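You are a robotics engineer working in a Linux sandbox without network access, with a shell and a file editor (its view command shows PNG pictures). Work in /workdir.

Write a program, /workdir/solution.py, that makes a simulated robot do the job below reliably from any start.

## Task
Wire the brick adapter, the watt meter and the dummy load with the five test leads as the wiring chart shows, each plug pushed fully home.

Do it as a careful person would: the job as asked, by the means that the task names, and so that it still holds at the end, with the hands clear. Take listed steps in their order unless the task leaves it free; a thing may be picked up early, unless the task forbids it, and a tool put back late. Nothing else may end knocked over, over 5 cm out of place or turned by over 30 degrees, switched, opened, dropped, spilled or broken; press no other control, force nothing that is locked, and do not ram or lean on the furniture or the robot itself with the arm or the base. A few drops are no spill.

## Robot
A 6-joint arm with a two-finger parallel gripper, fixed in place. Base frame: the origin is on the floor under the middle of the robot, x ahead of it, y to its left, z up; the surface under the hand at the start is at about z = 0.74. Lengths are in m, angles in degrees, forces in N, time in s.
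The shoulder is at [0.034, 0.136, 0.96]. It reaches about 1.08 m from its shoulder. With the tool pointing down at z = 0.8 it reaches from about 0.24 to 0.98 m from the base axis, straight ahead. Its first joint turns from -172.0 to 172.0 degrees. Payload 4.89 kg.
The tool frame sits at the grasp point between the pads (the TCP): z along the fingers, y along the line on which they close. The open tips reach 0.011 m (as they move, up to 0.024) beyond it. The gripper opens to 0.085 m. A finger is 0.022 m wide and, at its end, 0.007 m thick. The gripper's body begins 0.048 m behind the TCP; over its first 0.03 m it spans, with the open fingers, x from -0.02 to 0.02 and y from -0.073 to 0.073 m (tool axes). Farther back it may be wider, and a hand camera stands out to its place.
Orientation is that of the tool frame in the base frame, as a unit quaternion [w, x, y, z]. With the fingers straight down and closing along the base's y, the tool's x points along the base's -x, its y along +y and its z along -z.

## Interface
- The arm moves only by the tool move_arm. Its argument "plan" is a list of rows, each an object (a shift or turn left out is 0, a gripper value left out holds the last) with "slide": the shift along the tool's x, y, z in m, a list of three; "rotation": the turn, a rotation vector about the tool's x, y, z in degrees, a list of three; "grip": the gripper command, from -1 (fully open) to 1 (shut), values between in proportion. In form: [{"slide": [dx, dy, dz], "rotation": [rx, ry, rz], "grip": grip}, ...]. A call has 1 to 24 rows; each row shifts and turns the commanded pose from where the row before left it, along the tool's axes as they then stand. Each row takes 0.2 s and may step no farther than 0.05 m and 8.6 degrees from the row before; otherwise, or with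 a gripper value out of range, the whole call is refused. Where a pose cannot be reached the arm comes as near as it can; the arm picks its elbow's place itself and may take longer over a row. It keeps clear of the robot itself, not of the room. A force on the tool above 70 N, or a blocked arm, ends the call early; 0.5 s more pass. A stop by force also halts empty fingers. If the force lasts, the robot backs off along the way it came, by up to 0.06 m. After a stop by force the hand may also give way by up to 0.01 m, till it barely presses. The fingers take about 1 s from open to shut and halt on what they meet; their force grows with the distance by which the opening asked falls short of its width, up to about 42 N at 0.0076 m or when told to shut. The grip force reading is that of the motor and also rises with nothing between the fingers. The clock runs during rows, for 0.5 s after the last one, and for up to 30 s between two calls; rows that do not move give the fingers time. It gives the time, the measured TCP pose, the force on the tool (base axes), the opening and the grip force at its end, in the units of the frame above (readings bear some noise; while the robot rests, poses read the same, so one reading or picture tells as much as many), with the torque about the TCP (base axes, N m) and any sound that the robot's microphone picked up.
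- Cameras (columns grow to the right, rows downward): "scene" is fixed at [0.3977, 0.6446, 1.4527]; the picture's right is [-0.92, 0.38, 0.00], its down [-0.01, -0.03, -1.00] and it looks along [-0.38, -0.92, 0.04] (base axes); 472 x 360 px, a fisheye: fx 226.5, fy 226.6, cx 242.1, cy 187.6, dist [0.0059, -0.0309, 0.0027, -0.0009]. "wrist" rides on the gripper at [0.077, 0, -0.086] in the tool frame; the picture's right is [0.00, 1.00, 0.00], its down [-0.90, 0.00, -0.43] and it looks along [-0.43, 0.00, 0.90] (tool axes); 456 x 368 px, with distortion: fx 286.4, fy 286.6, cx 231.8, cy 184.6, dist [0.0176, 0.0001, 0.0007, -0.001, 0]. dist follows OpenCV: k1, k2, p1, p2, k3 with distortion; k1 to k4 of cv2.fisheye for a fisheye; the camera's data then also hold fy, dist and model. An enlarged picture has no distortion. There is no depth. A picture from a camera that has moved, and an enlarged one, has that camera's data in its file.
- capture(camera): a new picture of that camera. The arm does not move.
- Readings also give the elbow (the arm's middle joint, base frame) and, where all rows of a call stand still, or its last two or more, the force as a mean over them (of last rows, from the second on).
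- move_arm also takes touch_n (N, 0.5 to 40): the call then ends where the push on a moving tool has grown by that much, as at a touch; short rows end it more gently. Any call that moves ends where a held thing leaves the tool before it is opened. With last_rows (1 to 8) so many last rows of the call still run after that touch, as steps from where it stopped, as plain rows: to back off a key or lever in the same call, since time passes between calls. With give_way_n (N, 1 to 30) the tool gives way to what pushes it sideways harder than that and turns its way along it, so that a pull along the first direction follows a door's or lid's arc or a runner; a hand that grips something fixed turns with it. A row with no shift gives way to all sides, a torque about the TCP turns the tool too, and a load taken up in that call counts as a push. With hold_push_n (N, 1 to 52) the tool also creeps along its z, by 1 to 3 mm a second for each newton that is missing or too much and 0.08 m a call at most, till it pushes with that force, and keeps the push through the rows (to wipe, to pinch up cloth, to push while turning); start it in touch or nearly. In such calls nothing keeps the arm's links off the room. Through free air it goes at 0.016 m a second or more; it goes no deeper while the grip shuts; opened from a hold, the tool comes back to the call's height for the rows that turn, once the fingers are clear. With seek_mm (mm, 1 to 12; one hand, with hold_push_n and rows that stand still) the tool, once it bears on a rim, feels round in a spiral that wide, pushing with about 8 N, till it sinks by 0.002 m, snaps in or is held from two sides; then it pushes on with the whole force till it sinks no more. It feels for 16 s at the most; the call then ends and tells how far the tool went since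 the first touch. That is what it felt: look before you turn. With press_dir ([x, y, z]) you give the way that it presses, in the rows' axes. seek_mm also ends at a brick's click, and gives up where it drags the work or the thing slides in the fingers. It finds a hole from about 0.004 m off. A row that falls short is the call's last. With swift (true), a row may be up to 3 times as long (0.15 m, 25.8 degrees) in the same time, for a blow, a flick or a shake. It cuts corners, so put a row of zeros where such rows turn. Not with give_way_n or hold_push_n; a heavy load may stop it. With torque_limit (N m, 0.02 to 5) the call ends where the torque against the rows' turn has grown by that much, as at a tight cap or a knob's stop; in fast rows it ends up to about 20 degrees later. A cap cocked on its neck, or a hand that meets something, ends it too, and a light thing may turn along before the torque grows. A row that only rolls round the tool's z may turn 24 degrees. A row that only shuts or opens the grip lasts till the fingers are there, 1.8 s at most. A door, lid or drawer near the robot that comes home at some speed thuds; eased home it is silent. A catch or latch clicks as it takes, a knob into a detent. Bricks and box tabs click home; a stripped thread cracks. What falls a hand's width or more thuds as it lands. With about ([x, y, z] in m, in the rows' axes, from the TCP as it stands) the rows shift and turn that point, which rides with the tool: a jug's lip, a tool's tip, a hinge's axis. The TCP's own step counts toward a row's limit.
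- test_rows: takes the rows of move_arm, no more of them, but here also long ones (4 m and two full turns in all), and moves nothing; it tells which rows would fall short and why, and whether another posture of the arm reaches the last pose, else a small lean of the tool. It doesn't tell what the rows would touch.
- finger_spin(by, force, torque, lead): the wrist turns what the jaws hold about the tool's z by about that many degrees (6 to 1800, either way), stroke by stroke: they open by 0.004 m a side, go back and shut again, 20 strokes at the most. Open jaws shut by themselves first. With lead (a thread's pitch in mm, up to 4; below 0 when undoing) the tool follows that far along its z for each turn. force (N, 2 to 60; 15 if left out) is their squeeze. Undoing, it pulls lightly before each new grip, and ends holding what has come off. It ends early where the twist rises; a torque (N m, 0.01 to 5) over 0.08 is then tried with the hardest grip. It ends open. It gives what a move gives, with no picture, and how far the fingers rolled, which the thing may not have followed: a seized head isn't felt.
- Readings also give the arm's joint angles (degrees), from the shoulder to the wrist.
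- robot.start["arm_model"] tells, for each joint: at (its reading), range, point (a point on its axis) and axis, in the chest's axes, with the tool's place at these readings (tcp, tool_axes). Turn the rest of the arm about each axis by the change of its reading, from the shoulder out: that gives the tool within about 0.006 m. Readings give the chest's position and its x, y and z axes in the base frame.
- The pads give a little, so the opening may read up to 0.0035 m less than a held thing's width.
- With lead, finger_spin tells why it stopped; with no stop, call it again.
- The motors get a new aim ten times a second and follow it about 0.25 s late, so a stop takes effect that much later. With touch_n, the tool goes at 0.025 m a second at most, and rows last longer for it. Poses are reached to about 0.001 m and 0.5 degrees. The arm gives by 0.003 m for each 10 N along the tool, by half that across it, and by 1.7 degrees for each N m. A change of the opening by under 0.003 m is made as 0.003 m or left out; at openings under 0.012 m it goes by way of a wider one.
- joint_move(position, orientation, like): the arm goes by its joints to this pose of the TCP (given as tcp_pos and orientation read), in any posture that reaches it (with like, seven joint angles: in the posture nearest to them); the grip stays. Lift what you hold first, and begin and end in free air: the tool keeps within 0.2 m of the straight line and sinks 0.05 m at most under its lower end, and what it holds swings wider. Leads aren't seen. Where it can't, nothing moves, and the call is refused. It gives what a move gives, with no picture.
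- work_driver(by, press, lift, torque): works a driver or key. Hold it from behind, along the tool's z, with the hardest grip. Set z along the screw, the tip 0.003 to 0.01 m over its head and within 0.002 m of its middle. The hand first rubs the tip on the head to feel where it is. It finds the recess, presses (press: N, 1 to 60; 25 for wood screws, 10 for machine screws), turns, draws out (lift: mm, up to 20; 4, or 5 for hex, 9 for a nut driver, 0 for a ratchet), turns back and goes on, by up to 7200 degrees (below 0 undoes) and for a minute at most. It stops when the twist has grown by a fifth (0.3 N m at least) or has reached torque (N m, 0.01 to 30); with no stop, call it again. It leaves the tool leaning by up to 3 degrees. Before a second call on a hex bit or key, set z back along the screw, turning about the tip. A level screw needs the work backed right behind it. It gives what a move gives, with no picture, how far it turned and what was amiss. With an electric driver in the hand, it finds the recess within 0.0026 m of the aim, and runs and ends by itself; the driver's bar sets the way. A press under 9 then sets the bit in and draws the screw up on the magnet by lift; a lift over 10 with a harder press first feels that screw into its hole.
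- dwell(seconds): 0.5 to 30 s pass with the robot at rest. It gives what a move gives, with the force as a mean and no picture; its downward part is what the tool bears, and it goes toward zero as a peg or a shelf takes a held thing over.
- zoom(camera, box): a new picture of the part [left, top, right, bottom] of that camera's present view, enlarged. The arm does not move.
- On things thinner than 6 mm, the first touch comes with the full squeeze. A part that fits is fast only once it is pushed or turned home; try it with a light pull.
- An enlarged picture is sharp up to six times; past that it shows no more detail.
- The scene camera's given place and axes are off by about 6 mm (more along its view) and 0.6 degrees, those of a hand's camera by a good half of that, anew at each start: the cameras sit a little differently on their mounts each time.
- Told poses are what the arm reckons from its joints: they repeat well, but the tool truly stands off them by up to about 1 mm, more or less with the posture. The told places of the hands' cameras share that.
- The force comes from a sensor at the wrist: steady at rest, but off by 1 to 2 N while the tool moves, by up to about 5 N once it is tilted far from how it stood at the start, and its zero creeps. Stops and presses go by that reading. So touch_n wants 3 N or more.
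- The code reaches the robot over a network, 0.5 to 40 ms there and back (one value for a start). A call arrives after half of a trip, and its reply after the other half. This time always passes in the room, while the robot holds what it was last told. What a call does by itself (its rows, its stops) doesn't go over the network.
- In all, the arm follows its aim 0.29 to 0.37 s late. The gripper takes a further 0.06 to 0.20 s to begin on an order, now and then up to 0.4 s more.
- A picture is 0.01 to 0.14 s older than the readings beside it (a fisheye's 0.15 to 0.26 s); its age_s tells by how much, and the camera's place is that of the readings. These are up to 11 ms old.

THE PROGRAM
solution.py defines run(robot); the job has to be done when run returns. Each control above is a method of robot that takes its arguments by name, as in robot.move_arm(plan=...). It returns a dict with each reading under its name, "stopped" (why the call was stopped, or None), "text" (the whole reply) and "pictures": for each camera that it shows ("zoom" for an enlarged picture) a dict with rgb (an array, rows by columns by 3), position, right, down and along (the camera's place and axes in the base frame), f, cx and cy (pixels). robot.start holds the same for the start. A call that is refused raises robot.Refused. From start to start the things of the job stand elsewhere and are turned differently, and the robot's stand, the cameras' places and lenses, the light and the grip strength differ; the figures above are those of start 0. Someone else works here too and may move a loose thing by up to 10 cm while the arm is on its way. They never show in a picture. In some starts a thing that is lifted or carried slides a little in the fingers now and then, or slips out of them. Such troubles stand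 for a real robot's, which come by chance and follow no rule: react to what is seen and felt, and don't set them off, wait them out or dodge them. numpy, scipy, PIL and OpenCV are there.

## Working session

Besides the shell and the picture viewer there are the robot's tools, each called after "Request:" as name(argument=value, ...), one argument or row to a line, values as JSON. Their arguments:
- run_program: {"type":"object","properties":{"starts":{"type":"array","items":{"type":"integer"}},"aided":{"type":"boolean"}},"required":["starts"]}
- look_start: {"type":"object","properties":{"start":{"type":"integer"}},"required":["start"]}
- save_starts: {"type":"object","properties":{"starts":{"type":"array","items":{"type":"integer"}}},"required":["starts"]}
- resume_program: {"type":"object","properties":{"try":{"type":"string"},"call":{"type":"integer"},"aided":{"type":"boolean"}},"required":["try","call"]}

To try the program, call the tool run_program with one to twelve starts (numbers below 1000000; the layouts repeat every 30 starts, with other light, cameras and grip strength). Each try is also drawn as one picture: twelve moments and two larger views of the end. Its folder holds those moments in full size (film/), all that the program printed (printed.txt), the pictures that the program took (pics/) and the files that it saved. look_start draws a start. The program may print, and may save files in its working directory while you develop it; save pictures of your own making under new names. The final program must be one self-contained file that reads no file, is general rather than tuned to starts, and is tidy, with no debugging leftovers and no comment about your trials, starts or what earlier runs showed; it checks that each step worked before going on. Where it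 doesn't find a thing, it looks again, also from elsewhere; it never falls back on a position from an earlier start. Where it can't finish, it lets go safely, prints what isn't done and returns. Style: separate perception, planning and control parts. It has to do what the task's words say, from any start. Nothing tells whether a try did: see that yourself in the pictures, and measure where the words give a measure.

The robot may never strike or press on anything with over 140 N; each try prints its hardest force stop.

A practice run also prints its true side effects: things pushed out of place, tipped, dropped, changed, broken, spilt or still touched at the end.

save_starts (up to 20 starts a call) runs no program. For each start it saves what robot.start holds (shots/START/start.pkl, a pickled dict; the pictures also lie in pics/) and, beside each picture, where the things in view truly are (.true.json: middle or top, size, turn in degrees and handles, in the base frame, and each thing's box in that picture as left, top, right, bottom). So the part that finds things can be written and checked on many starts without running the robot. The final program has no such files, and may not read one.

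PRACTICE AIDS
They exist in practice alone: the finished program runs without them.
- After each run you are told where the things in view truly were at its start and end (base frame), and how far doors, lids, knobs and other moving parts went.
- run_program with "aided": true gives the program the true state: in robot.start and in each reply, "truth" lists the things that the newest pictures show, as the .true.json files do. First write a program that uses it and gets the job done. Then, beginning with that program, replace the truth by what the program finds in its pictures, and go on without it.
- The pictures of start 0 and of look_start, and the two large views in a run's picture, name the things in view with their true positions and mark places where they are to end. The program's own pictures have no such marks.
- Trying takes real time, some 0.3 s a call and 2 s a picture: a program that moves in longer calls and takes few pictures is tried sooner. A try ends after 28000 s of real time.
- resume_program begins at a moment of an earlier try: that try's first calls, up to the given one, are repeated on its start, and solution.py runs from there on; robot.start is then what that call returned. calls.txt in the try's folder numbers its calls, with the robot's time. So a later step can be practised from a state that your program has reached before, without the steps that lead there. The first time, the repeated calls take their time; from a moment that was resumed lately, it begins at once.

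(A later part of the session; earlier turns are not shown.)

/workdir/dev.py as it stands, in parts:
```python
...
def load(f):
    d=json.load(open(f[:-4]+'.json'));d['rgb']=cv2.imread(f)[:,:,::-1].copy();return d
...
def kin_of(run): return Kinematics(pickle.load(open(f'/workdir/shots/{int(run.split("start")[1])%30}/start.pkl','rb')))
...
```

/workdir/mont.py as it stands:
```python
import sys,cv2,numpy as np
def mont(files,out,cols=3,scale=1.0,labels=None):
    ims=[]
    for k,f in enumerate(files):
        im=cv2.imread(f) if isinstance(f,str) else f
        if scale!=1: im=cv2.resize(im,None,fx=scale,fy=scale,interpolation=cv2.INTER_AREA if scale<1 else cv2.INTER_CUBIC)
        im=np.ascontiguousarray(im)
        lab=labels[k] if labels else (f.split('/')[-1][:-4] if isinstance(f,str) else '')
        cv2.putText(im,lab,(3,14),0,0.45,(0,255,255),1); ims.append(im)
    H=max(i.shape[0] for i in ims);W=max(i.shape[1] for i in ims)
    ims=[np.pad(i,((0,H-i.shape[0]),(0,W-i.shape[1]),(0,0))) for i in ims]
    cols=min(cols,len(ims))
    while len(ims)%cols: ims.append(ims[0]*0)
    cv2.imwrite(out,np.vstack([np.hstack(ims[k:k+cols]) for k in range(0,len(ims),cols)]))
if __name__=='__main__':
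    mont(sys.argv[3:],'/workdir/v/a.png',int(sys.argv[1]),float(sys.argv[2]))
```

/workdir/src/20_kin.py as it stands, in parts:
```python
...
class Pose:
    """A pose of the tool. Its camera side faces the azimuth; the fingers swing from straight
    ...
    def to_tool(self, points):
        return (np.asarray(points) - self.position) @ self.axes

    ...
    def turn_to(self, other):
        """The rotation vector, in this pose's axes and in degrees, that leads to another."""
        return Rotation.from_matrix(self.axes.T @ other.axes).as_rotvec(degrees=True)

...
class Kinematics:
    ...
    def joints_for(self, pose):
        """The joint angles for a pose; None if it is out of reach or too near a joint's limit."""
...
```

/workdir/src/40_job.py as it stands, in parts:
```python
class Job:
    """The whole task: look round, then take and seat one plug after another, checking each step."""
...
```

```bash
cd /workdir && cat src/13_plugfit.py src/14_chart.py src/90_debug.py build.py ed.py sm.sh lg.sh dev.py
```

```text
def plug_outline(plug, eye):
    """Points on a plug's outline as it shows from a place, and its outward normals there."""
    ahead = (eye - plug.face) @ plug.axis
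    toward = unit(eye - plug.at(ahead))
    away = (eye - plug.face) @ toward
    steps = np.diff(PLUG_PROFILE, axis=0)
    lengths = np.linalg.norm(steps, axis=1)
    normals = steps[:, ::-1] * [1, -1] / lengths[:, None]
    samples = []
    for k, (corner, normal) in enumerate(zip(PLUG_PROFILE, normals)):
        if normal[1] > 0.1:
            count = max(1, round(lengths[k] / 0.001))
            s, r = (corner + np.outer((np.arange(count) + 0.5) / count, steps[k])).T
            cosine = (r - normal[0] * (ahead - s) / normal[1]) / away
            samples.append(np.column_stack([s, r, cosine, np.tile(normal, (count, 1))])[np.abs(cosine) < 1])
        before = normals[k - 1]
        if k and before[0] * normal[1] > before[1] * normal[0]:
            count = int(8 + 2500 * corner[1])
            cosine = np.cos((np.arange(count) + 0.5) * np.pi / count)
            sight = np.column_stack([np.full(count, ahead - corner[0]), away * cosine - corner[1]])
            grazing = np.outer(np.abs(sight @ normal), before) + np.outer(np.abs(sight @ before), normal)
            rim = np.column_stack([np.tile(corner, (count, 1)), cosine, grazing])
            samples.append(rim[(sight @ normal) * (sight @ before) < 0])
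    s, r, cosine, axial, radial = np.tile(np.vstack(samples), (2, 1)).T
    sine = np.sqrt(1 - cosine ** 2) * np.repeat([1, -1], len(s) // 2)
    spokes = np.outer(cosine, toward) + np.outer(sine, np.cross(plug.axis, toward))
    points = plug.at(s) + r[:, None] * spokes
    outward = (np.outer(axial, plug.axis) + radial[:, None] * spokes) / np.hypot(axial, radial)[:, None]
    rays = (eye - points) / np.linalg.norm(eye - plug.face)
    path = points - plug.face + np.multiply.outer(np.arange(0.001, 0.02, 0.0005), rays)
    along = path @ plug.axis
    solid = np.interp(-along, -PLUG_PROFILE[:, 0], PLUG_PROFILE[:, 1])
    visible = np.all(np.linalg.norm(path - along[..., None] * plug.axis, axis=-1) > solid - 5e-5, 0)
    return points[visible], outward[visible]


def displaced(plug, change):
    """A plug shifted by change[:3] and swung about its front face by change[3:6], taken at 0.02 m."""
    return Plug(plug.face + change[:3], unit(plug.axis + change[3:6] / 0.02))


def edge_distance(view, colour, gains, near):
    """For each pixel, the signed distance in pixels from the patches of a lead's colour."""
    mask = colour_layers(view, gains, np.linalg.norm(near - view.origin), [colour])[colour] > 0.5
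    inside = cv2.distanceTransform(mask.astype(np.uint8), cv2.DIST_L2, 5)
    outside = cv2.distanceTransform((~mask).astype(np.uint8), cv2.DIST_L2, 5)
    return cv2.GaussianBlur(np.clip(np.where(mask, 0.5 - inside, outside - 0.5), -99, 99), (0, 0), 1.0)


def fit_plug(views, colour, guess, sight, gains):
    """The pose of a plug, seen before along a line of sight, from its coloured patch in views
    from two places; and the share of its outline that fits."""
    fields = [edge_distance(view, colour, gains, guess.middle) * np.linalg.norm(guess.middle - view.origin) / view.f
              for view in views]

    def coloured_outlines(plug):
        outlines = [plug_outline(plug, view.origin)[0] for view in views]
        return [points[(points - plug.face) @ plug.axis < 1e-4] for points in outlines]

    def misfit(change, plug, outlines):
        errors = []
        for view, distance, points in zip(views, fields, outlines):
            swing = np.cross(plug.axis, change[3:6]) / 0.02
            pixels = view.project(points + change[:3] + np.cross(swing, points - plug.face))
            errors.append(ndimage.map_coordinates(distance, pixels.T[::-1], order=1, cval=0.005))
        return 1000 * np.concatenate(errors + [0.1 * change])

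    level, starts = unit(guess.axis * [1, 1, 0]), []
    shifts = np.array([rise * sight / sight[2] + along * level + across * np.cross(UP, level)
                       for rise in np.arange(-0.004, 0.06, 0.002) for along in np.arange(-0.009, 0.01, 0.003)
                       for across in (-0.002, 0, 0.002)])
    for pitch, yaw in itertools.product(range(-100, 41, 10), (-8, 0, 8)):
        axis = turn(UP, yaw) @ turn(unit(np.cross(level, sight)), pitch) @ level
        plug = Plug(guess.middle + axis * BODY_LENGTH / 2, axis)
        cost = sum(np.minimum(np.abs(view.sample(distance.astype(np.float32), points + shifts[:, None], 1.0)),
                              0.003).mean(1) for view, distance, points in zip(views, fields, coloured_outlines(plug)))
        starts.append((cost.min(), Plug(plug.face + shifts[cost.argmin()], axis)))
    fits = []
    for _, plug in sorted(starts, key=lambda start: start[0])[:3]:
        for scale in (1.0, 0.5, 0.25):
            fit = optimize.least_squares(misfit, np.zeros(6), args=(plug, coloured_outlines(plug)),
                                         loss="cauchy", f_scale=scale, x_scale=0.001, max_nfev=15)
            plug = displaced(plug, fit.x)
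        fits.append((plug, float(np.mean(np.abs(fit.fun) < 0.5)), fit.cost / len(fit.fun)))
    return min(fits, key=lambda item: item[2])[:2]


class EdgeImage:
    """A view's colour gradients, to be read across an outline."""

    def __init__(self, view, distance, blur):
        self.view = view
        sigma = max(1.0, blur * view.f / distance)
        smooth = cv2.GaussianBlur(view.rgb, (0, 0), sigma)
        self.gradients = [sigma * gradient for gradient in np.gradient(smooth, axis=(1, 0))]

    def strength(self, points, normals, shifts):
        """The edge strength at points of an outline, for each of several shifts of them."""
        across = self.view.project(points + 1e-4 * normals) - self.view.project(points)
        across /= np.linalg.norm(across, axis=1, keepdims=True)
        dx, dy = (self.view.sample(gradient, points + shifts) for gradient in self.gradients)
        return np.linalg.norm(dx * across[:, :1] + dy * across[:, 1:], axis=-1)


def held_outline(plug, eye):
    """The part of a held plug's outline that does not lie against the pads, in the tool frame."""
    points, normals = plug_outline(plug, eye)
    corner = np.array([0.011, 0.0, 0.0245]) - eye
    clear = ((points - eye) @ [corner[2], 0, -corner[0]] > 0) | (np.abs(points[:, 1] - plug.face[1]) < 0.0042)
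    return points[clear], normals[clear]


def fit_held_plug(views, guess):
    """The pose of the plug between the fingers, from its edges in views placed in the tool frame;
    and the share of its outline that was found."""
    eye, across = views[0].origin, np.array([0.0, 1.0, 0.0])
    distance = np.linalg.norm(guess.face - eye)
    coarse, fine = EdgeImage(views[0], distance, 0.0002), [EdgeImage(view, distance, 0.0001) for view in views]
    depth = unit((guess.face - eye) * [1, 0, 1])

    def best_places(plugs, backs, sides):
        shifts = np.array(list(itertools.product(np.arange(-0.012, 0.0121, 0.0003), backs, sides)))
        shifts = shifts @ np.array([np.cross(across, depth), depth, across])
        found = []
        for plug in plugs:
            points, normals = held_outline(plug, eye)
            weight = 0.4 + np.abs(normals @ plug.axis)
            worth = np.tanh(coarse.strength(points, normals, shifts[:, None]) / 12) @ weight / weight.sum()
            found.append((worth.max(), Plug(plug.face + shifts[worth.argmax()], plug.axis)))
        return [plug for _, plug in sorted(found, key=lambda item: -item[0])]

    skewed = [Plug(guess.face, unit(guess.axis + skew * across)) for skew in np.linspace(-0.045, 0.045, 7)]
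    centred = best_places(skewed, (-0.003, 0.0, 0.003), np.arange(-0.003, 0.0031, 0.0003))[0]
    face = guess.face + across * (centred.face - guess.face)
    pitched = [Plug(face, turn(across, pitch) @ centred.axis) for pitch in range(-32, 33, 4)]
    starts = best_places(pitched, np.arange(-0.009, 0.01, 0.0015), (-0.0003, 0.0, 0.0003))[:6]
    return max((snap_to_edges(fine, plug) for plug in starts + [centred, guess]), key=lambda fit: fit[1])


def snap_to_edges(images, plug):
    offsets = np.linspace(-0.001, 0.001, 81)
    swell = 0.0
    for reach in (0.0005, 0.0004, 0.0003, 0.0002, 0.00015, 0.00012, 0.00012):
        points, normals = held_outline(plug, images[0].view.origin)
        lever = np.cross(np.cross(points - plug.face, normals), plug.axis) / 0.02
        slopes = np.column_stack([normals, lever, np.ones(len(points))])
        found, weights = [], []
        for image in images:
            strength = image.strength(points, normals, offsets[:, None, None] * normals)
            strength = ndimage.gaussian_filter1d(strength, 1.5, axis=0)
            peaks = (strength == ndimage.maximum_filter1d(strength, 9, axis=0)) * np.tanh(strength / 10) ** 2
            worth = peaks * np.exp(-0.5 * ((offsets[:, None] - swell) / reach) ** 2)
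            found.append(offsets[worth.argmax(0)])
            weights.append(worth.max(0) * image.view.shows(points, 6))
        shown = sum(image.view.shows(points, 6).sum() for image in images)
        found, weights, slopes = np.concatenate(found), np.concatenate(weights), np.tile(slopes, (len(images), 1))
        damping = np.diag([0.003] * 3 + [0.01] * 3 + [3.0])
        change = np.linalg.solve(slopes.T @ (slopes * weights[:, None]) + damping, slopes.T @ (weights * found))
        plug, swell = displaced(plug, change), change[6]
    snap_to_edges.last = (points, normals, found, weights, swell)  # DEBUG
    return plug, weights.sum() / max(shown, 1)


def seat_gap(view, socket, colour, gains):
    """How far the body of a plug standing in a socket is above the panel; None if none stands there."""
    distance = np.linalg.norm(socket - view.origin)
    plug = Plug(socket, -UP)
    layer = colour_layers(view, gains, distance, [colour])[colour]
    if view.sample(layer, plug.at(np.linspace(-0.028, -0.016, 13))[None]).mean() < 0.4:
        return None
    points, normals = plug_outline(plug, view.origin)
    height = points[:, 2] - socket[2]
    wanted = (height > -1e-4) & (np.abs(normals[:, 2]) > 0.4)
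    gaps = np.arange(-0.0015, PIN_LENGTH, 0.0001)
    strength = EdgeImage(view, distance, 0.00025).strength(points[wanted], normals[wanted], gaps[:, None, None] * UP)
    return float(gaps[np.tanh(strength / 12).mean(1).argmax()])


# ---- the wiring chart ----------------------------------------------------------------

def read_chart(views, gains):
    """The wiring, as {colour: [(box name, socket number), ...]}, from views of the chart taken
    from one place in front of it; None if it cannot be read.

    Just short of the terminals all ten wire ends run side by side. Their colours, grouped by
    instrument, tell which lead goes into which socket."""
    first, distance = views[0], 0.5
    grid = first.origin + plane_grid((-0.4, -0.32), (0.4, 0.12), distance, 0.001) @ first.axes.T
    labels, pale = np.zeros(grid.shape[:2], int), np.zeros(grid.shape[:2])
    for view in views:
        fresh = view.past_fingers(grid, 2) & (pale == 0)
        layers = [view.sample(layer, grid) for layer in colour_layers(view, gains, distance, COLOURS).values()]
        labels[fresh] = np.argmax([np.full(pale.shape, 0.45)] + layers, 0)[fresh]
        pale[fresh] = view.sample(cv2.blur(view.rgb * gains, (3, 3)).min(2), grid)[fresh] + 1
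    upright = [ndimage.binary_opening(labels == k + 1, np.ones((13, 2))) for k in range(len(COLOURS))]
    votes = collections.Counter()
    for row, brightness in enumerate(np.pad(pale, ((0, 0), (0, 8)))):
        wires = []
        for colour, mask in zip(COLOURS, upright):
            for left, right in np.flatnonzero(np.diff(mask[row], prepend=False, append=False)).reshape(-1, 2):
                paper = sorted([brightness[left - 6], brightness[right + 5]])
                if right - left < 12 and paper[0] > max(0.85 * paper[1], 1.4 * brightness[left:right].min()):
                    wires.append(((left + right) / 2, colour))
        wiring = wiring_from(sorted(wires))
        if wiring:
            votes[wiring] += 1
    read_chart.votes = list(votes.values())  # DEBUG
    if not votes or max(votes.values()) < 6:
        return None
    return dict(votes.most_common(1)[0][0])


def wiring_from(wires):
    """The wiring that a row of (place, colour) wire ends stands for, if it is a whole one."""
    if sorted(colour for _, colour in wires) != sorted(2 * COLOURS):
        return None
    gaps = np.diff([place for place, _ in wires])
    groups = np.split(np.array([colour for _, colour in wires]), np.flatnonzero(gaps > 1.6 * np.median(gaps)) + 1)
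    by_count = {len(model.discs): model.name for model in BOX_MODELS}
    if sorted(map(len, groups)) != sorted(by_count):
        return None
    return tuple((colour, tuple((by_count[len(group)], int(k)) for group in groups
                                for k in np.flatnonzero(group == colour))) for colour in COLOURS)


import time as _time, pickle as _pickle
np.set_printoptions(precision=4, suppress=True, linewidth=200)
class Spy:
    def __init__(s, r): s.r = r; s.start = r.start; s.Refused = r.Refused; s.n = 0; s.last = r.start; s.t = 0
    def __getattr__(s, k):
        f = getattr(s.r, k)
        def g(**kw):
            s.n += 1; s.last = f(**kw); s.t = s.last.get('t', s.t)
            for p in s.last.get('pictures', {}).values(): p['n'] = s.n
            return s.last
        return g
SPY = None
def log(*a):
    print(f"[{SPY.n} {SPY.t:.0f}s]", *[round(float(x), 4) if isinstance(x, (float, np.floating)) else x for x in a])
def keep(tag, **kw):
    def c(v):
        if isinstance(v, View): return v.picture
        if isinstance(v, (list, tuple)): return [c(x) for x in v]
        if isinstance(v, dict): return {k: c(x) for k, x in v.items()}
        if isinstance(v, Box): return dict(name=v.model.name, origin=v.origin, yaw=v.yaw)
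        if hasattr(v, '__dataclass_fields__'): return c(dict(vars(v)))
        return v
    _pickle.dump(c(kw), open(f"k{SPY.n:04d}_{tag}.pkl", "wb"))
def truth(colour, near):
    T = [t for t in SPY.last.get('truth', []) if t['name'] == colour + ' banana plug']
    if T:
        t = min(T, key=lambda t: np.linalg.norm(t['centre'] - near)); return 'err', (np.array(t['centre']) - near).round(4), t['yaw'], t['tilt']
def scene(tag, P, half=55):
    if not WATCH: return
    if not hasattr(SPY.r, '_sc'): SPY.r._sc = SPY.capture(camera='scene')['pictures']['scene']
    c = SPY.r._sc
    d = np.array([c['right'], c['down'], c['along']]) @ (np.array(P) - c['position'])
    r = np.hypot(d[0], d[1]); th = np.arctan2(r, d[2]); u, v = c['cx'] + c['f'] * th * d[0] / r, c['cy'] + c['f'] * th * d[1] / r
    try: z = SPY.zoom(camera='scene', box=[u - half, v - half * .76, u + half, v + half * .76])
    except Exception: return
    cv2.imwrite(f"s{SPY.n:04d}_{tag}.jpg", z['pictures']['zoom']['rgb'][:, :, ::-1])
_run = run
def run(robot):
    global SPY
    SPY = Spy(robot); t = _time.time()
    try: _run(SPY)
    finally: print(' ' * 2200); log('real', _time.time() - t, 'cpu', _time.process_time())
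"""python3 build.py [final|watch|dev] [extra file replacing the 4x job files]"""
import glob,sys,re
mode=sys.argv[1] if len(sys.argv)>1 else 'dev'
fs=sorted(glob.glob('/workdir/src/[0-8]*.py'))+sys.argv[2:]
s=''.join(open(f).read() for f in fs)
if mode=='final':
    s=''.join(l for l in s.splitlines(True) if not l.rstrip().endswith('# DEBUG')).rstrip()+'\n'
else: s+=f"\nWATCH={mode=='watch'}\n"+open('/workdir/src/90_debug.py').read()
compile(s,'solution.py','exec')
open('/workdir/solution.py','w').write(s)
def sub(f,a,b,n=1):
    import glob
    f=glob.glob(f'/workdir/src/{f}*')[0]
    s=open(f).read()
    assert s.count(a)>=1,('missing',f,a)
    assert n==0 or s.count(a)==n,('count',s.count(a),a)
    open(f,'w').write(s.replace(a,b))
def between(f,a,b,new):
    import glob
    f=glob.glob(f'/workdir/src/{f}*')[0]
    s=open(f).read();i=s.index(a);j=s.index(b,i+1) if b else len(s)
    open(f,'w').write(s[:i]+new+s[j:])
#!/bin/bash
for d in runs/$1_start*; do r=$(basename $d); echo "== $r $(grep -c 'GAP' $d/printed.txt) $(grep -o 'real [0-9]*' $d/printed.txt)"; ./lg.sh $r 'SETBACK|SHIFT|SHOUL|missed|MOVED|blocked|limit|left|ASTRAY|thud|Stopped|Error|Trace' ${2:-140} | head -${3:-12}; done
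#!/bin/bash
# lg.sh run pattern
grep -E "${2:-.}" runs/$1/printed.txt | grep -v '^ *$' | sed 's/array//g; s/np.float64//g; s/the force on the tool changed by as much as was asked; the commanded pose now lies on the row.s line, as far along as the tool got//; s/stopped in row/row/; s/; the commanded pose is now the measured one//; s/  */ /g' | cut -c1-${3:-170}
import glob,json,sys,time,pickle,os,re
import numpy as np,cv2
sys.path.insert(0,'/workdir')
from mont import mont
np.set_printoptions(precision=4,suppress=True,linewidth=170)
for _f in sorted(glob.glob('/workdir/src/[0-8]*.py')): exec(compile(open(_f).read(),_f,'exec'))
def load(f):
    d=json.load(open(f[:-4]+'.json'));d['rgb']=cv2.imread(f)[:,:,::-1].copy();return d
def zooms(run): return sorted(glob.glob(f'/workdir/runs/{run}/pics/*zoom.png'),key=lambda f:int(os.path.basename(f).split('_')[0]))
def K(run,tag): return [(os.path.basename(f)[1:5],pickle.load(open(f,'rb'))) for f in sorted(glob.glob(f'/workdir/runs/{run}/k*_{tag}.pkl'))]
def bgr(v): return np.ascontiguousarray(np.asarray(v.rgb if hasattr(v,'rgb') else v['rgb'])[:,:,::-1]).astype(np.uint8)
def dots(im,px,col=(0,255,255)):
    for p in np.reshape(px,(-1,2)): cv2.circle(im,tuple(int(round(x*8)) for x in p),8,col,-1,cv2.LINE_AA,3)
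    return im
def unbox(B): return {n:Box([m for m in BOX_MODELS if m.name==n][0],b['origin'],b['yaw']) for n,b in B.items()}
def unplug(d): return Plug(d['face'],d['axis'])
def log(*a): print(*a)
def kin_of(run): return Kinematics(pickle.load(open(f'/workdir/shots/{int(run.split("start")[1])%30}/start.pkl','rb')))
def bench_of(d):
    b=Bench(unbox(d['B']),d['z'],d['wiring'],dict(d['seated']));b.wiring={c:tuple(tuple(s) for s in w) for c,w in b.wiring.items()}
    T=[View(p,d['mount']) for p in d['T']];area=np.array([b.point(a,c) for a in (-.42,.42) for c in (-.14,.34)])
    b.leads=LeadMap(T,area.min(0),area.max(0),d['z']+.005,b.boxes.values(),d['g']);return b
HELD=Plug(np.array([.0073,0,.037]),unit([.64,0,.77]))
```

```bash
cd /workdir && ./lg.sh 012_start0 '.' 220 | tail -42; python3 - <<'E'
from dev import *
k=kin_of('012_start0');print(k.limits,k.rest)
for p in [(0.437,0.022,0.854),(0.437,0.022,0.95),(0.47,0.05,0.87),(0.45,0.07,0.92),(0.42,0.09,0.92),(0.42,0.09,1.01)]:
    P=Pose(np.array(p),149,-38);print(p,k.joints_for(P))
E
```

```text
[289 298s] first end ('dummy load', 1) 149 [0.5017 0.214 ] 99 120 62
[298 312s] stop: row 4: [0.6027, 0.1371, 0.7634] [0.5, -1.0, -2.5]
[299 312s] down [178. 50. 0.] [0.1 0.4 1.1]
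[300 314s] gripped 0.0112 41.9
[310 330s] held [15.37 -0.61 49.06] [38.6 0.2] 0.82 ('err', ([ 0. , -0. , 0.0011]), 81.0, 1)
[311 330s] socket [ 1.01 -0.22 0. ]
[317 334s] held [15.56 -0.51 49.29] [38.5 0.2] 0.81 ('err', ([ 0.0003, -0.0004, 0.0016]), 81.0, 1)
[318 334s] socket [ 0.77 -0.25 0. ]
[321 339s] feel [0.3 0.2 2.2] [ 0.7 -0.9 -0.1]
[322 340s] feel [ 0.3 0.1 -0.1] [ 0.5 0.7 -0.3]
[323 341s] feel [ 0.1 0.1 -1.8] [-0.8 -0.5 0.9]
[324 342s] feel [-0.3 0.1 -2.7] [ 1.5 -1.3 2.9]
[325 343s] feel [-0.1 0. -4.1] [-0.2 -0.6 6. ]
[326 344s] feel [-0.3 0.2 -7.1] [-0.3 0.5 5.1]
[326 344s] entered (-0.4, 0)
[326 344s] push 8.4 [-0.3 0.5 5.1]
[327 345s] push 7.3 [-1.2 0.4 9.9]
[328 346s] push 6.2 [-0.5 0.3 15.7]
[329 347s] push 5.3 [-2.1 0.6 19.8]
[330 348s] heard snap
[330 348s] push 1.3 [-1.3 0.9 18.2]
[331 350s] push 1.1 [-1.7 1.4 22.6]
[332 351s] push 0.9 [-2.1 1.3 30.3]
[336 355s] GAP blue ('dummy load', 1) 0.0002 True ('err', ([0.0007, 0.0004, 0.0013]), 81.0, 0)
[337 356s] stop: ASTRAY t: 356.4|tcp_pos: [0.4369, 0.0215, 0.8535]|orientation: [0.33, 0.252, 0.905, -0.093]|force: [1.6, 3.3, 3.9]|ft_torque: [-0.13, 0.48, -0.33]|opening: 0.02|finger_force: 0.1|joint angles: [-7.7, 16.
[338 357s] stop: ASTRAY t: 357.4|tcp_pos: [0.437, 0.0216, 0.8535]|orientation: [0.33, 0.252, 0.905, -0.093]|force: [1.5, 3.6, 4.1]|ft_torque: [-0.16, 0.48, -0.34]|opening: 0.02|finger_force: 0.1|joint angles: [-7.7, 16.1
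[338 357s] SETBACK the arm did not get there: it fell short
[339 358s] stop: ASTRAY t: 358.3|tcp_pos: [0.437, 0.0216, 0.8535]|orientation: [0.33, 0.252, 0.905, -0.093]|force: [1.7, 3.2, 4.3]|ft_torque: [-0.1, 0.52, -0.32]|opening: 0.02|finger_force: 0.0|joint angles: [-7.7, 16.1,
[339 358s] SETBACK the arm did not get there: it fell short
[340 359s] stop: ASTRAY t: 359.3|tcp_pos: [0.437, 0.0216, 0.8535]|orientation: [0.33, 0.252, 0.905, -0.093]|force: [1.6, 3.3, 3.7]|ft_torque: [-0.14, 0.46, -0.33]|opening: 0.02|finger_force: 0.1|joint angles: [-7.7, 16.1
[340 359s] SETBACK the arm did not get there: it fell short
[341 360s] stop: ASTRAY t: 360.2|tcp_pos: [0.437, 0.0216, 0.8535]|orientation: [0.33, 0.252, 0.905, -0.093]|force: [1.5, 3.4, 4.1]|ft_torque: [-0.13, 0.49, -0.32]|opening: 0.02|finger_force: 0.0|joint angles: [-7.7, 16.1
[341 360s] SETBACK the arm did not get there: it fell short
[342 361s] stop: ASTRAY t: 361.2|tcp_pos: [0.437, 0.0216, 0.8535]|orientation: [0.33, 0.252, 0.905, -0.093]|force: [1.4, 3.1, 4.1]|ft_torque: [-0.11, 0.47, -0.3]|opening: 0.02|finger_force: 0.1|joint angles: [-7.7, 16.1,
[342 361s] SETBACK the arm did not get there: it fell short
[343 362s] stop: ASTRAY t: 362.1|tcp_pos: [0.437, 0.0216, 0.8535]|orientation: [0.33, 0.252, 0.905, -0.093]|force: [1.3, 3.3, 3.9]|ft_torque: [-0.14, 0.44, -0.31]|opening: 0.02|finger_force: 0.1|joint angles: [-7.7, 16.1
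[343 362s] SETBACK the arm did not get there: it fell short
[344 363s] stop: ASTRAY t: 363.1|tcp_pos: [0.437, 0.0216, 0.8535]|orientation: [0.33, 0.252, 0.905, -0.093]|force: [1.7, 3.5, 4.3]|ft_torque: [-0.13, 0.52, -0.36]|opening: 0.02|finger_force: 0.1|joint angles: [-7.7, 16.1
[344 363s] SETBACK the arm did not get there: it fell short
Stopped, since the arm did not get there: it fell short. Not done: the black lead is not in IN - of the watt meter; the black lead is not in GND of the brick adapter; the orange lead is not in LOAD + of the dummy load; t
[345 364s] stop: ASTRAY t: 364.1|tcp_pos: [0.437, 0.0216, 0.8535]|orientation: [0.33, 0.252, 0.905, -0.093]|force: [1.4, 3.2, 4.1]|ft_torque: [-0.11, 0.46, -0.31]|opening: 0.02|finger_force: 0.0|joint angles: [-7.7, 16.1
[345 364s] real 384.2743 cpu 31.4626
[[-170.  170.]
 [ -95.  112.]
 [   0.    0.]
 [   2.  164.]
 [ -66.  273.]
 [-170.  170.]
 [-175.  175.]] [ 10.86   7.57   0.   103.42 110.81  89.96  10.63]
(0.437, 0.022, 0.854) None
(0.437, 0.022, 0.95) None
(0.47, 0.05, 0.87) None
(0.45, 0.07, 0.92) None
(0.42, 0.09, 0.92) None
(0.42, 0.09, 1.01) [  7.7401 -23.5048   0.     144.3643 152.2621 112.6797  32.2831]
```

```bash
cd /workdir; grep -E '^\[(337|338) ' runs/012_start0/printed.txt | cut -c1-600; sed -n '334,340p' runs/012_start0/calls.txt | cut -c1-500; ls runs/012_start0 | head -30; python3 - <<'E'
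from dev import *
k=kin_of('012_start0')
k.limits=np.array([[-999,999]]*7)
for p in [(0.437,0.022,0.854),(0.437,0.022,0.95),(0.47,0.05,0.87),(0.5,0.02,0.85),(0.45,0.07,0.92),(0.42,0.09,0.92),(0.42,0.09,1.01)]:
    P=Pose(np.array(p),149,-38);print(p,k.joints_for(P))
print(k.points,k.axes,k.chest)
E
```

```text
[337 356s]    stop: ASTRAY t: 356.4|tcp_pos: [0.4369, 0.0215, 0.8535]|orientation: [0.33, 0.252, 0.905, -0.093]|force: [1.6, 3.3, 3.9]|ft_torque: [-0.13, 0.48, -0.33]|opening: 0.02|finger_force: 0.1|joint angles: [-7.7, 16.1, 0 [0.4369, 0.0215, 0.8535] [1.6, 3.3, 3.9]
[338 357s]    stop: ASTRAY t: 357.4|tcp_pos: [0.437, 0.0216, 0.8535]|orientation: [0.33, 0.252, 0.905, -0.093]|force: [1.5, 3.6, 4.1]|ft_torque: [-0.16, 0.48, -0.34]|opening: 0.02|finger_force: 0.1|joint angles: [-7.7, 16.1, 0. [0.437, 0.0216, 0.8535] [1.5, 3.6, 4.1]
[338 357s] SETBACK the arm did not get there: it fell short
334 353.6 s move_arm
335 354.8 s move_arm
336 354.9 s zoom
337 356.4 s move_arm
338 357.4 s move_arm
339 358.3 s move_arm
340 359.3 s move_arm
calls.txt
film
film.png
k0036_chart.pkl
k0045_survey.pkl
k0051_stereo.pkl
k0072_hand.pkl
k0079_hand.pkl
k0095_seated.pkl
k0106_survey.pkl
k0112_stereo.pkl
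k0129_hand.pkl
k0136_hand.pkl
k0155_seated.pkl
k0166_survey.pkl
k0172_stereo.pkl
k0191_hand.pkl
k0198_hand.pkl
k0216_seated.pkl
k0227_survey.pkl
k0233_stereo.pkl
k0250_hand.pkl
k0257_hand.pkl
k0272_seated.pkl
k0283_survey.pkl
k0289_stereo.pkl
k0310_hand.pkl
k0317_hand.pkl
k0336_seated.pkl
o0045.jpg
(0.437, 0.022, 0.854) [ -8.3819  12.9777   0.     158.9298 207.7516 103.7049  18.1633]
(0.437, 0.022, 0.95) [ -8.377  -15.938    0.     152.8818 172.7875 103.7074  18.1675]
(0.47, 0.05, 0.87) [ -1.4772  10.4331   0.     151.8863 196.5743 107.6735  24.0335]
(0.5, 0.02, 0.85) [ -6.9852  17.7403   0.     149.4261 202.7256 104.5197  19.3329]
(0.45, 0.07, 0.92) [  2.7792  -4.0199   0.     150.7921 179.8177 110.0337  27.7779]
(0.42, 0.09, 0.92) [  7.7956  -7.4832   0.     152.9103 176.8161 112.7098  32.3332]
(0.42, 0.09, 1.01) [  7.7401 -23.5048   0.     144.3643 152.2621 112.6797  32.2831]
[[0.06   0.     0.    ]
 [0.034  0.1355 0.    ]
 [0.034  0.1355 0.    ]
 [0.1136 0.0174 0.4213]
 [0.4731 0.0864 0.2809]
 [0.4492 0.2111 0.2809]
 [0.5471 0.2299 0.1806]] [[ 0.      0.      1.    ]
 [-0.1884  0.9821  0.    ]
 [ 0.      0.      0.    ]
 [-0.1884  0.9821  0.    ]
 [ 0.1884 -0.9821  0.    ]
 [-0.9821 -0.1884  0.0031]
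 [-0.0032  0.0001 -1.    ]] [0.0001 0.0001 0.9599]
```

```bash
cd /workdir && cat > e4.py <<'E'


def run(robot):
    import pickle
    job = Job(robot); arm = job.arm; k = job.kinematics
    k.limits = np.array([[-999, 999]] * 7)
    out = []
    for az in (30, 60, 90, 120, 150, 180, 240, 300, 360):
        for tilt in (-45, -20, 10, 50):
            for z in (0.83, 0.92, 1.05):
                for y in (0.02, 0.2):
                    if az > 200 and tilt < 0: continue
                    poses = [arm.aim, Pose(np.array([.7, y, 1.0]), 180 + (az - 180) / 2, tilt / 2)] + [Pose(np.array([x, y, z]), az, tilt) for x in np.arange(0.66, 0.22, -0.02)]
                    poses = poses[:25]
                    rows = [{"slide": a.to_tool(b.position).tolist(), "rotation": a.turn_to(b).tolist()} for a, b in itertools.pairwise(poses)]
                    try: r = robot.test_rows(plan=rows)
                    except Exception as e: print(az, tilt, z, e); continue
                    out.append((az, tilt, z, y, [p.position for p in poses[1:]], r["text"]))
    pickle.dump(out, open("tr.pkl", "wb"))
    print(out[0][-1][:600])
E
python3 build.py dev e4.py
```

```text
(no output)
```

Request:
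run_program(
  starts=[0],
  aided=true,
)

```text
start 0: the program ran to its end; ended at 7 s after 181 calls; force stops 0; side effects: none; picture: runs/013_start0/film.png
truly, at the start (base frame, m): red test lead middle [0.65, 0.158, 0.743]; red banana plug middle [0.837, 0.169, 0.746], turned 93.0 degrees; red banana plug middle [0.463, 0.147, 0.746], turned 93.0 degrees; black test lead middle [0.697, 0.074, 0.743]; black banana plug middle [0.884, 0.069, 0.746], turned 88.0 degrees; black banana plug middle [0.51, 0.079, 0.746], turned 88.0 degrees; orange test lead middle [0.659, 0.234, 0.743]; orange banana plug middle [0.846, 0.243, 0.746], turned 93.0 degrees; orange banana plug middle [0.473, 0.226, 0.746], turned 93.0 degrees; blue test lead middle [0.77, 0.131, 0.743]; blue banana plug middle [0.957, 0.124, 0.746], turned 88.0 degrees; blue banana plug middle [0.583, 0.138, 0.746], turned 88.0 degrees; green test lead middle [0.82, 0.206, 0.743]; green banana plug middle [1.006, 0.219, 0.746], turned 94.0 degrees; green banana plug middle [0.633, 0.192, 0.746], turned 94.0 degrees; dummy load middle [0.535, -0.031, 0.765], turned 179.0 degrees
truly, at the end (base frame, m): red test lead middle [0.65, 0.158, 0.743]; red banana plug middle [0.837, 0.169, 0.746], turned 93.0 degrees; red banana plug middle [0.463, 0.147, 0.746], turned 93.0 degrees; black test lead middle [0.697, 0.074, 0.743]; black banana plug middle [0.884, 0.069, 0.746], turned 88.0 degrees; black banana plug middle [0.51, 0.079, 0.746], turned 88.0 degrees; orange test lead middle [0.659, 0.234, 0.743]; orange banana plug middle [0.846, 0.243, 0.746], turned 93.0 degrees; orange banana plug middle [0.473, 0.226, 0.746], turned 93.0 degrees; blue test lead middle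 [0.77, 0.131, 0.743]; blue banana plug middle [0.957, 0.124, 0.746], turned 88.0 degrees; blue banana plug middle [0.583, 0.138, 0.746], turned 88.0 degrees; green test lead middle [0.82, 0.206, 0.743]; green banana plug middle [1.006, 0.219, 0.746], turned 94.0 degrees; green banana plug middle [0.633, 0.192, 0.746], turned 94.0 degrees; dummy load middle [0.535, -0.031, 0.765], turned 179.0 degrees
every row is in reach
                                                                                                                                                                                                                                                                                                                                                                                                                                                                                                                                                                                                                                                                                                                                                                                                                                                                                                                                                                                                                                                                                                                                                                                                                                                                                                                                                                                                                                                                                                                                                                                                                                                                                                                                                                                                                                                                                                                                                                                                                                                     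                                                                                                                                                                                                                                   
[181 0s] real 17.7495 cpu 0.9513
```

```bash
cd /workdir; python3 - <<'E'
from dev import *
import collections
out=pickle.load(open('runs/013_start0/tr.pkl','rb'))
k=kin_of('012_start0');k.limits=np.array([[-999,999]]*7)
print(len(out), sum('every row' in o[-1] for o in out))
bad=[o for o in out if 'every row' not in o[-1]]
print(bad[0][-1][:700]); print()
for az,tilt,z,y,P,t in bad:
    m=re.search(r'rows? (\d+)',t); n=int(m.group(1))
    j=k.joints_for(Pose(P[n-1],az,tilt)) if n>1 else None
    print(az,tilt,z,y,n,round(P[n-1][0],2),None if j is None else j.round().astype(int),re.sub(r'[\d.]+','',t.split('\n')[0])[8:80])
E
```

```text
180 92
would fall short: row 18, 19, 20, 21, 22, 23, 24 (row 18: the arm would meet the robot's body; short by 0.01 m and 0.0 degrees; no clear posture reaches the last pose from here; it does with the tool turned by [-29.0, 8.0, -4.0] degrees about the base axes)

30 10 0.83 0.02 18 0.34 [-34 -21   0 160 143  81 117] ll short: row , , , , , ,  (row : the arm would meet the robot's body; s
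30 10 0.83 0.2 22 0.26 [ 14 -19   0 161 152  87 164] ll short: row , ,  (row : the arm would meet the robot's body; short by 
30 10 0.92 0.02 21 0.28 [-47 -59   0 153  95  80 103] ll short: row , , ,  (row : the arm would meet the robot's body; short b
30 10 1.05 0.02 23 0.24 [-69 -69   0 132  61  80  81] ll short: row ,  (row : the arm would meet the robot's body; short by  m
30 50 0.83 0.02 11 0.48 [-45  24   0 161 202  42 112] ll short: row , , , , , , , , , , , , ,  (row : the arm would meet the r
30 50 0.83 0.2 13 0.44 [ -7  41   0 161 246  62 154] ll short: row , , , , , , , , , , ,  (row : the arm would meet the robot
30 50 0.92 0.02 12 0.46 [-49 -17   0 160 155  41 106] ll short: row , , , , , , , , , , , ,  (row : the arm would meet the rob
30 50 0.92 0.2 13 0.44 [ -7   3   0 161 208  62 154] ll short: row , , , , , , , , , , ,  (row : the arm would meet the robot
30 50 1.05 0.02 19 0.32 None ll short: row , , , , ,  (row : the arm can't take that pose from this p
30 50 1.05 0.2 21 0.28 None ll short: row , , ,  (row : the arm can't take that pose from this postu
60 -20 0.83 0.02 23 0.24 [-11 -25   0 160 128 109 110] ll short: row ,  (row : the arm would meet the robot's body; short by  m
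60 10 0.83 0.02 19 0.32 [-38 -26   0 160 133  80  82] ll short: row , , , , ,  (row : the arm would meet the robot's body; sho
60 10 0.83 0.2 22 0.26 [  9 -21   0 161 146  82 129] ll short: row , ,  (row : the arm would meet the robot's body; short by 
60 10 0.92 0.02 21 0.28 [-47 -53   0 151  95  80  73] ll short: row , , ,  (row : the arm would meet the robot's body; short b
60 10 1.05 0.02 24 0.22 [-80 -70   0 130  53  84  40] ll short: row  (row : the arm would meet the robot's body; short by  m a
60 50 0.83 0.02 18 0.34 [-72 -15   0 160 107  55  36] ll short: row , , , , , ,  (row : the arm would meet the robot's body; s
60 50 0.83 0.2 14 0.42 [-21  20   0 161 191  41 103] ll short: row , , , , , , , , , ,  (row : the arm would meet the robot's
60 50 0.92 0.02 18 0.34 [-72 -34   0 150  78  55  36] ll short: row , , , , , ,  (row : the arm would meet the robot's body; s
60 50 0.92 0.2 16 0.38 [-26 -27   0 161 139  40  97] ll short: row , , , , , , , ,  (row : the arm would meet the robot's bod
60 50 1.05 0.02 20 0.3 [-85 -47   0 133  42  64  24] ll short: row , , , ,  (row : the arm would meet the robot's body; short
60 50 1.05 0.2 22 0.26 None ll short: row , ,  (row : the arm can't take that pose from this posture
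90 -45 0.83 0.02 23 0.24 [ 16  -5   0 160 140 133 112] ll short: row ,  (row : the arm would meet the robot's body; short by  m
90 -20 0.83 0.02 21 0.28 [ -8 -19   0 161 145 110  81] ll short: row , , ,  (row : the arm would meet the robot's body; short b
90 -20 1.05 0.2 23 0.24 [ 34 -25   0 122  85 107 126] ll short: row ,  (row : the arm would meet the robot's body; short by  m
90 10 0.83 0.02 21 0.28 [-43 -35   0 160 119  83  47] ll short: row , , ,  (row : the arm would meet the robot's body; short b
90 10 0.83 0.2 23 0.24 [  7 -24   0 160 137  80  97] ll short: row ,  (row : the arm would meet the robot's body; short by  m
90 10 0.92 0.02 22 0.26 [-48 -53   0 149  89  83  42] ll short: row , ,  (row : the arm would meet the robot's body; short by 
90 50 0.83 0.02 22 0.26 [-71 -10   0 154  96  75  13] ll short: row , ,  (row : the arm would meet the robot's body; short by 
90 50 0.83 0.2 20 0.3 [-30 -11   0 161 119  49  48] ll short: row , , , ,  (row : the arm would meet the robot's body; short
90 50 0.92 0.02 20 0.3 [-62 -19   0 142  77  69  19] ll short: row , , , ,  (row : the arm would meet the robot's body; short
90 50 0.92 0.2 21 0.28 [-34 -39   0 153  81  50  44] ll short: row , , ,  (row : the arm would meet the robot's body; short b
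90 50 1.05 0.02 22 0.26 [-71 -34   0 128  47  75  13] ll short: row , ,  (row : the arm would meet the robot's body; short by 
120 -45 0.83 0.02 17 0.36 [  9  20   0 160 200 131  61] ll short: row , , , , , , ,  (row : the arm would meet the robot's body;
120 -45 0.92 0.02 19 0.32 [ 10 -20   0 160 158 132  63] ll short: row , , , , ,  (row : the arm would meet the robot's body; sho
120 -45 1.05 0.2 22 0.26 [ 50 -18   0 124  87 132 118] ll short: row , ,  (row : the arm would meet the robot's body; short by 
120 -20 0.83 0.02 18 0.34 [-11  -9   0 161 165 105  48] ll short: row , , , , , ,  (row : the arm would meet the robot's body; s
120 -20 0.92 0.02 23 0.24 [-20 -67   0 158 107 103  38] ll short: row ,  (row : the arm would meet the robot's body; short by  m
120 -20 0.92 0.2 23 0.24 [ 37 -23   0 143 118 110  97] ll short: row ,  (row : the arm would meet the robot's body; short by  m
120 -20 1.05 0.2 21 0.28 [ 32 -27   0 126  98 110  93] ll short: row , , ,  (row : the arm would meet the robot's body; short b
120 10 0.83 0.02 22 0.26 [-41 -35   0 160 115  87  18] ll short: row , ,  (row : the arm would meet the robot's body; short by 
120 10 0.92 0.02 23 0.24 [-46 -53   0 149  87  88  13] ll short: row ,  (row : the arm would meet the robot's body; short by  m
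120 50 0.83 0.02 24 0.22 [-57  -4   0 149  95  87   2] ll short: row  (row : the arm would meet the robot's body; short by  m a
120 50 0.92 0.02 23 0.24 [-53 -16   0 139  74  85   4] ll short: row ,  (row : the arm would meet the robot's body; short by  m
120 50 0.92 0.2 23 0.24 [-21 -23   0 145  79  61  28] ll short: row ,  (row : the arm would meet the robot's body; short by  m
150 -45 0.83 0.02 14 0.42 [ -8  36   0 163 242 105  16] ll short: row , , , , , , , , , ,  (row : the arm would meet the robot's
150 -45 0.92 0.02 14 0.42 [ -8  -4   0 161 200 105  16] ll short: row , , , , , , , , , ,  (row : the arm would meet the robot's
150 -45 0.92 0.2 24 0.22 [ 60 -17   0 152 135 135  90] ll short: row  (row : the arm would meet the robot's body; short by  m a
150 -45 1.05 0.02 21 0.28 None ll short: row , , ,  (row : the arm can't take that pose from this postu
150 -45 1.05 0.2 17 0.36 [ 38 -21   0 137 137 131  60] ll short: row , , , , , , ,  (row : the arm would meet the robot's body;
150 -20 0.83 0.02 16 0.38 [-18  -4   0 161 176  94  12] ll short: row , , , , , , , ,  (row : the arm would meet the robot's bod
150 -20 0.83 0.2 24 0.22 [ 39 -12   0 160 155 109  67] ll short: row  (row : the arm would meet the robot's body; short by  m a
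150 -20 0.92 0.02 20 0.3 [-28 -58   0 159 120  91   1] ll short: row , , , ,  (row : the arm would meet the robot's body; short
150 -20 0.92 0.2 22 0.26 [ 33 -27   0 149 131 108  61] ll short: row , ,  (row : the arm would meet the robot's body; short by 
150 -20 1.05 0.02 23 0.24 None ll short: row ,  (row : the arm can't take that pose from this posture; 
150 -20 1.05 0.2 21 0.28 [ 30 -34   0 132 108 107  59] ll short: row , , ,  (row : the arm would meet the robot's body; short b
150 10 0.83 0.02 22 0.26 [-35 -30   0 158 118  91  -5] ll short: row , ,  (row : the arm would meet the robot's body; short by 
150 10 0.92 0.02 23 0.24 [-39 -48   0 148  90  91  -8] ll short: row ,  (row : the arm would meet the robot's body; short by  m
180 -45 0.83 0.02 11 0.48 [-28  34   0 161 236  71 -21] ll short: row , , , , , , , , , , , , ,  (row : the arm would meet the r
180 -45 0.83 0.2 16 0.38 [ 21  34   0 161 238 105  15] ll short: row , , , , , , , ,  (row : the arm would meet the robot's bod
180 -45 0.92 0.02 12 0.46 [-31  -7   0 163 196  69 -23] ll short: row , , , , , , , , , , , ,  (row : the arm would meet the rob
180 -45 0.92 0.2 17 0.36 [ 23  -4   0 161 200 106  17] ll short: row , , , , , , ,  (row : the arm would meet the robot's body;
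180 -45 1.05 0.02 17 0.36 None ll short: row , , , , , , ,  (row : the arm can't take that pose from th
180 -45 1.05 0.2 19 0.32 [ 28 -40   0 149 151 110  21] ll short: row , , , , ,  (row : the arm would meet the robot's body; sho
180 -20 0.83 0.02 15 0.4 [-27  -5   0 161 174  81 -25] ll short: row , , , , , , , , ,  (row : the arm would meet the robot's b
180 -20 0.83 0.2 20 0.3 [ 20  -5   0 161 175  97  19] ll short: row , , , ,  (row : the arm would meet the robot's body; short
180 -20 0.92 0.02 19 0.32 [-42 -60   0 157 113  77 -41] ll short: row , , , , ,  (row : the arm would meet the robot's body; sho
180 -20 0.92 0.2 24 0.22 [ 30 -43   0 156 131 100  29] ll short: row  (row : the arm would meet the robot's body; short by  m a
180 -20 1.05 0.02 22 0.26 None ll short: row , ,  (row : the arm can't take that pose from this posture
180 10 0.83 0.02 23 0.24 [-32 -34   0 160 117  95 -31] ll short: row ,  (row : the arm would meet the robot's body; short by  m
180 10 0.92 0.02 24 0.22 [-36 -52   0 149  89  96 -35] ll short: row  (row : the arm would meet the robot's body; short by  m a
240 10 0.83 0.02 22 0.26 [-22 -30   0 161 130 100 -82] ll short: row , ,  (row : the arm would meet the robot's body; short by 
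240 10 0.92 0.02 24 0.22 [-28 -57   0 152  94 100 -88] ll short: row  (row : the arm would meet the robot's body; short by  m a
300 10 0.83 0.02 19 0.32 [ -20  -19    0  160  149   96 -140] ll short: row , , , , ,  (row : the arm would meet the robot's body; sho
300 10 0.92 0.02 23 0.24 [ -33  -66    0  155   97   94 -154] ll short: row ,  (row : the arm would meet the robot's body; short by  m
300 10 1.05 0.2 24 0.22 [ 30 -36   0 128  92 100 -90] ll short: row  (row : the arm would meet the robot's body; short by  m a
300 50 0.83 0.02 17 0.36 [  12   26    0  160  207  137 -117] ll short: row , , , , , , ,  (row : the arm would meet the robot's body;
300 50 0.92 0.02 19 0.32 [  14  -14    0  161  164  137 -114] ll short: row , , , , ,  (row : the arm would meet the robot's body; sho
300 50 1.05 0.2 24 0.22 [ 58 -17   0 123  78 133 -50] ll short: row  (row : the arm would meet the robot's body; short by  m a
360 10 0.83 0.02 2 0.66 [ -12   25    0  113  148   88 -192] ll short: row , , , , , , , , , , , , , , , , , , , , , ,  (row : joint 
360 10 0.83 0.2 23 0.24 [  22  -19    0  161  152   94 -158] ll short: row ,  (row : the arm would meet the robot's body; short by  m
360 10 0.92 0.02 2 0.66 [ -12   17    0  108  135   88 -192] ll short: row , , , , , , , , , , , , , , , , , , , , , ,  (row : joint 
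360 10 1.05 0.02 2 0.66 [ -12    9    0   97  116   88 -192] ll short: row , , , , , , , , , , , , , , , , , , , , , ,  (row : joint 
360 50 0.83 0.02 2 0.66 [ -16   38    0  132  219   78 -191] ll short: row , , , , , , , , , , , , , , , , , , , , , ,  (row : joint 
360 50 0.83 0.2 16 0.38 [  22   43    0  161  251  107 -165] ll short: row , , , , , , , ,  (row : the arm would meet the robot's bod
360 50 0.92 0.02 2 0.66 [ -16   22    0  133  203   78 -191] ll short: row , , , , , , , , , , , , , , , , , , , , , ,  (row : joint 
360 50 0.92 0.2 16 0.38 [  22    6    0  161  214  107 -165] ll short: row , , , , , , , ,  (row : the arm would meet the robot's bod
360 50 1.05 0.02 2 0.66 [ -16    4    0  127  179   78 -191] ll short: row , , , , , , , , , , , , , , , , , , , , , ,  (row : joint 
360 50 1.05 0.2 19 0.32 [  31  -38    0  152  160  113 -159] ll short: row , , , , ,  (row : the arm would meet the robot's body; sho
```

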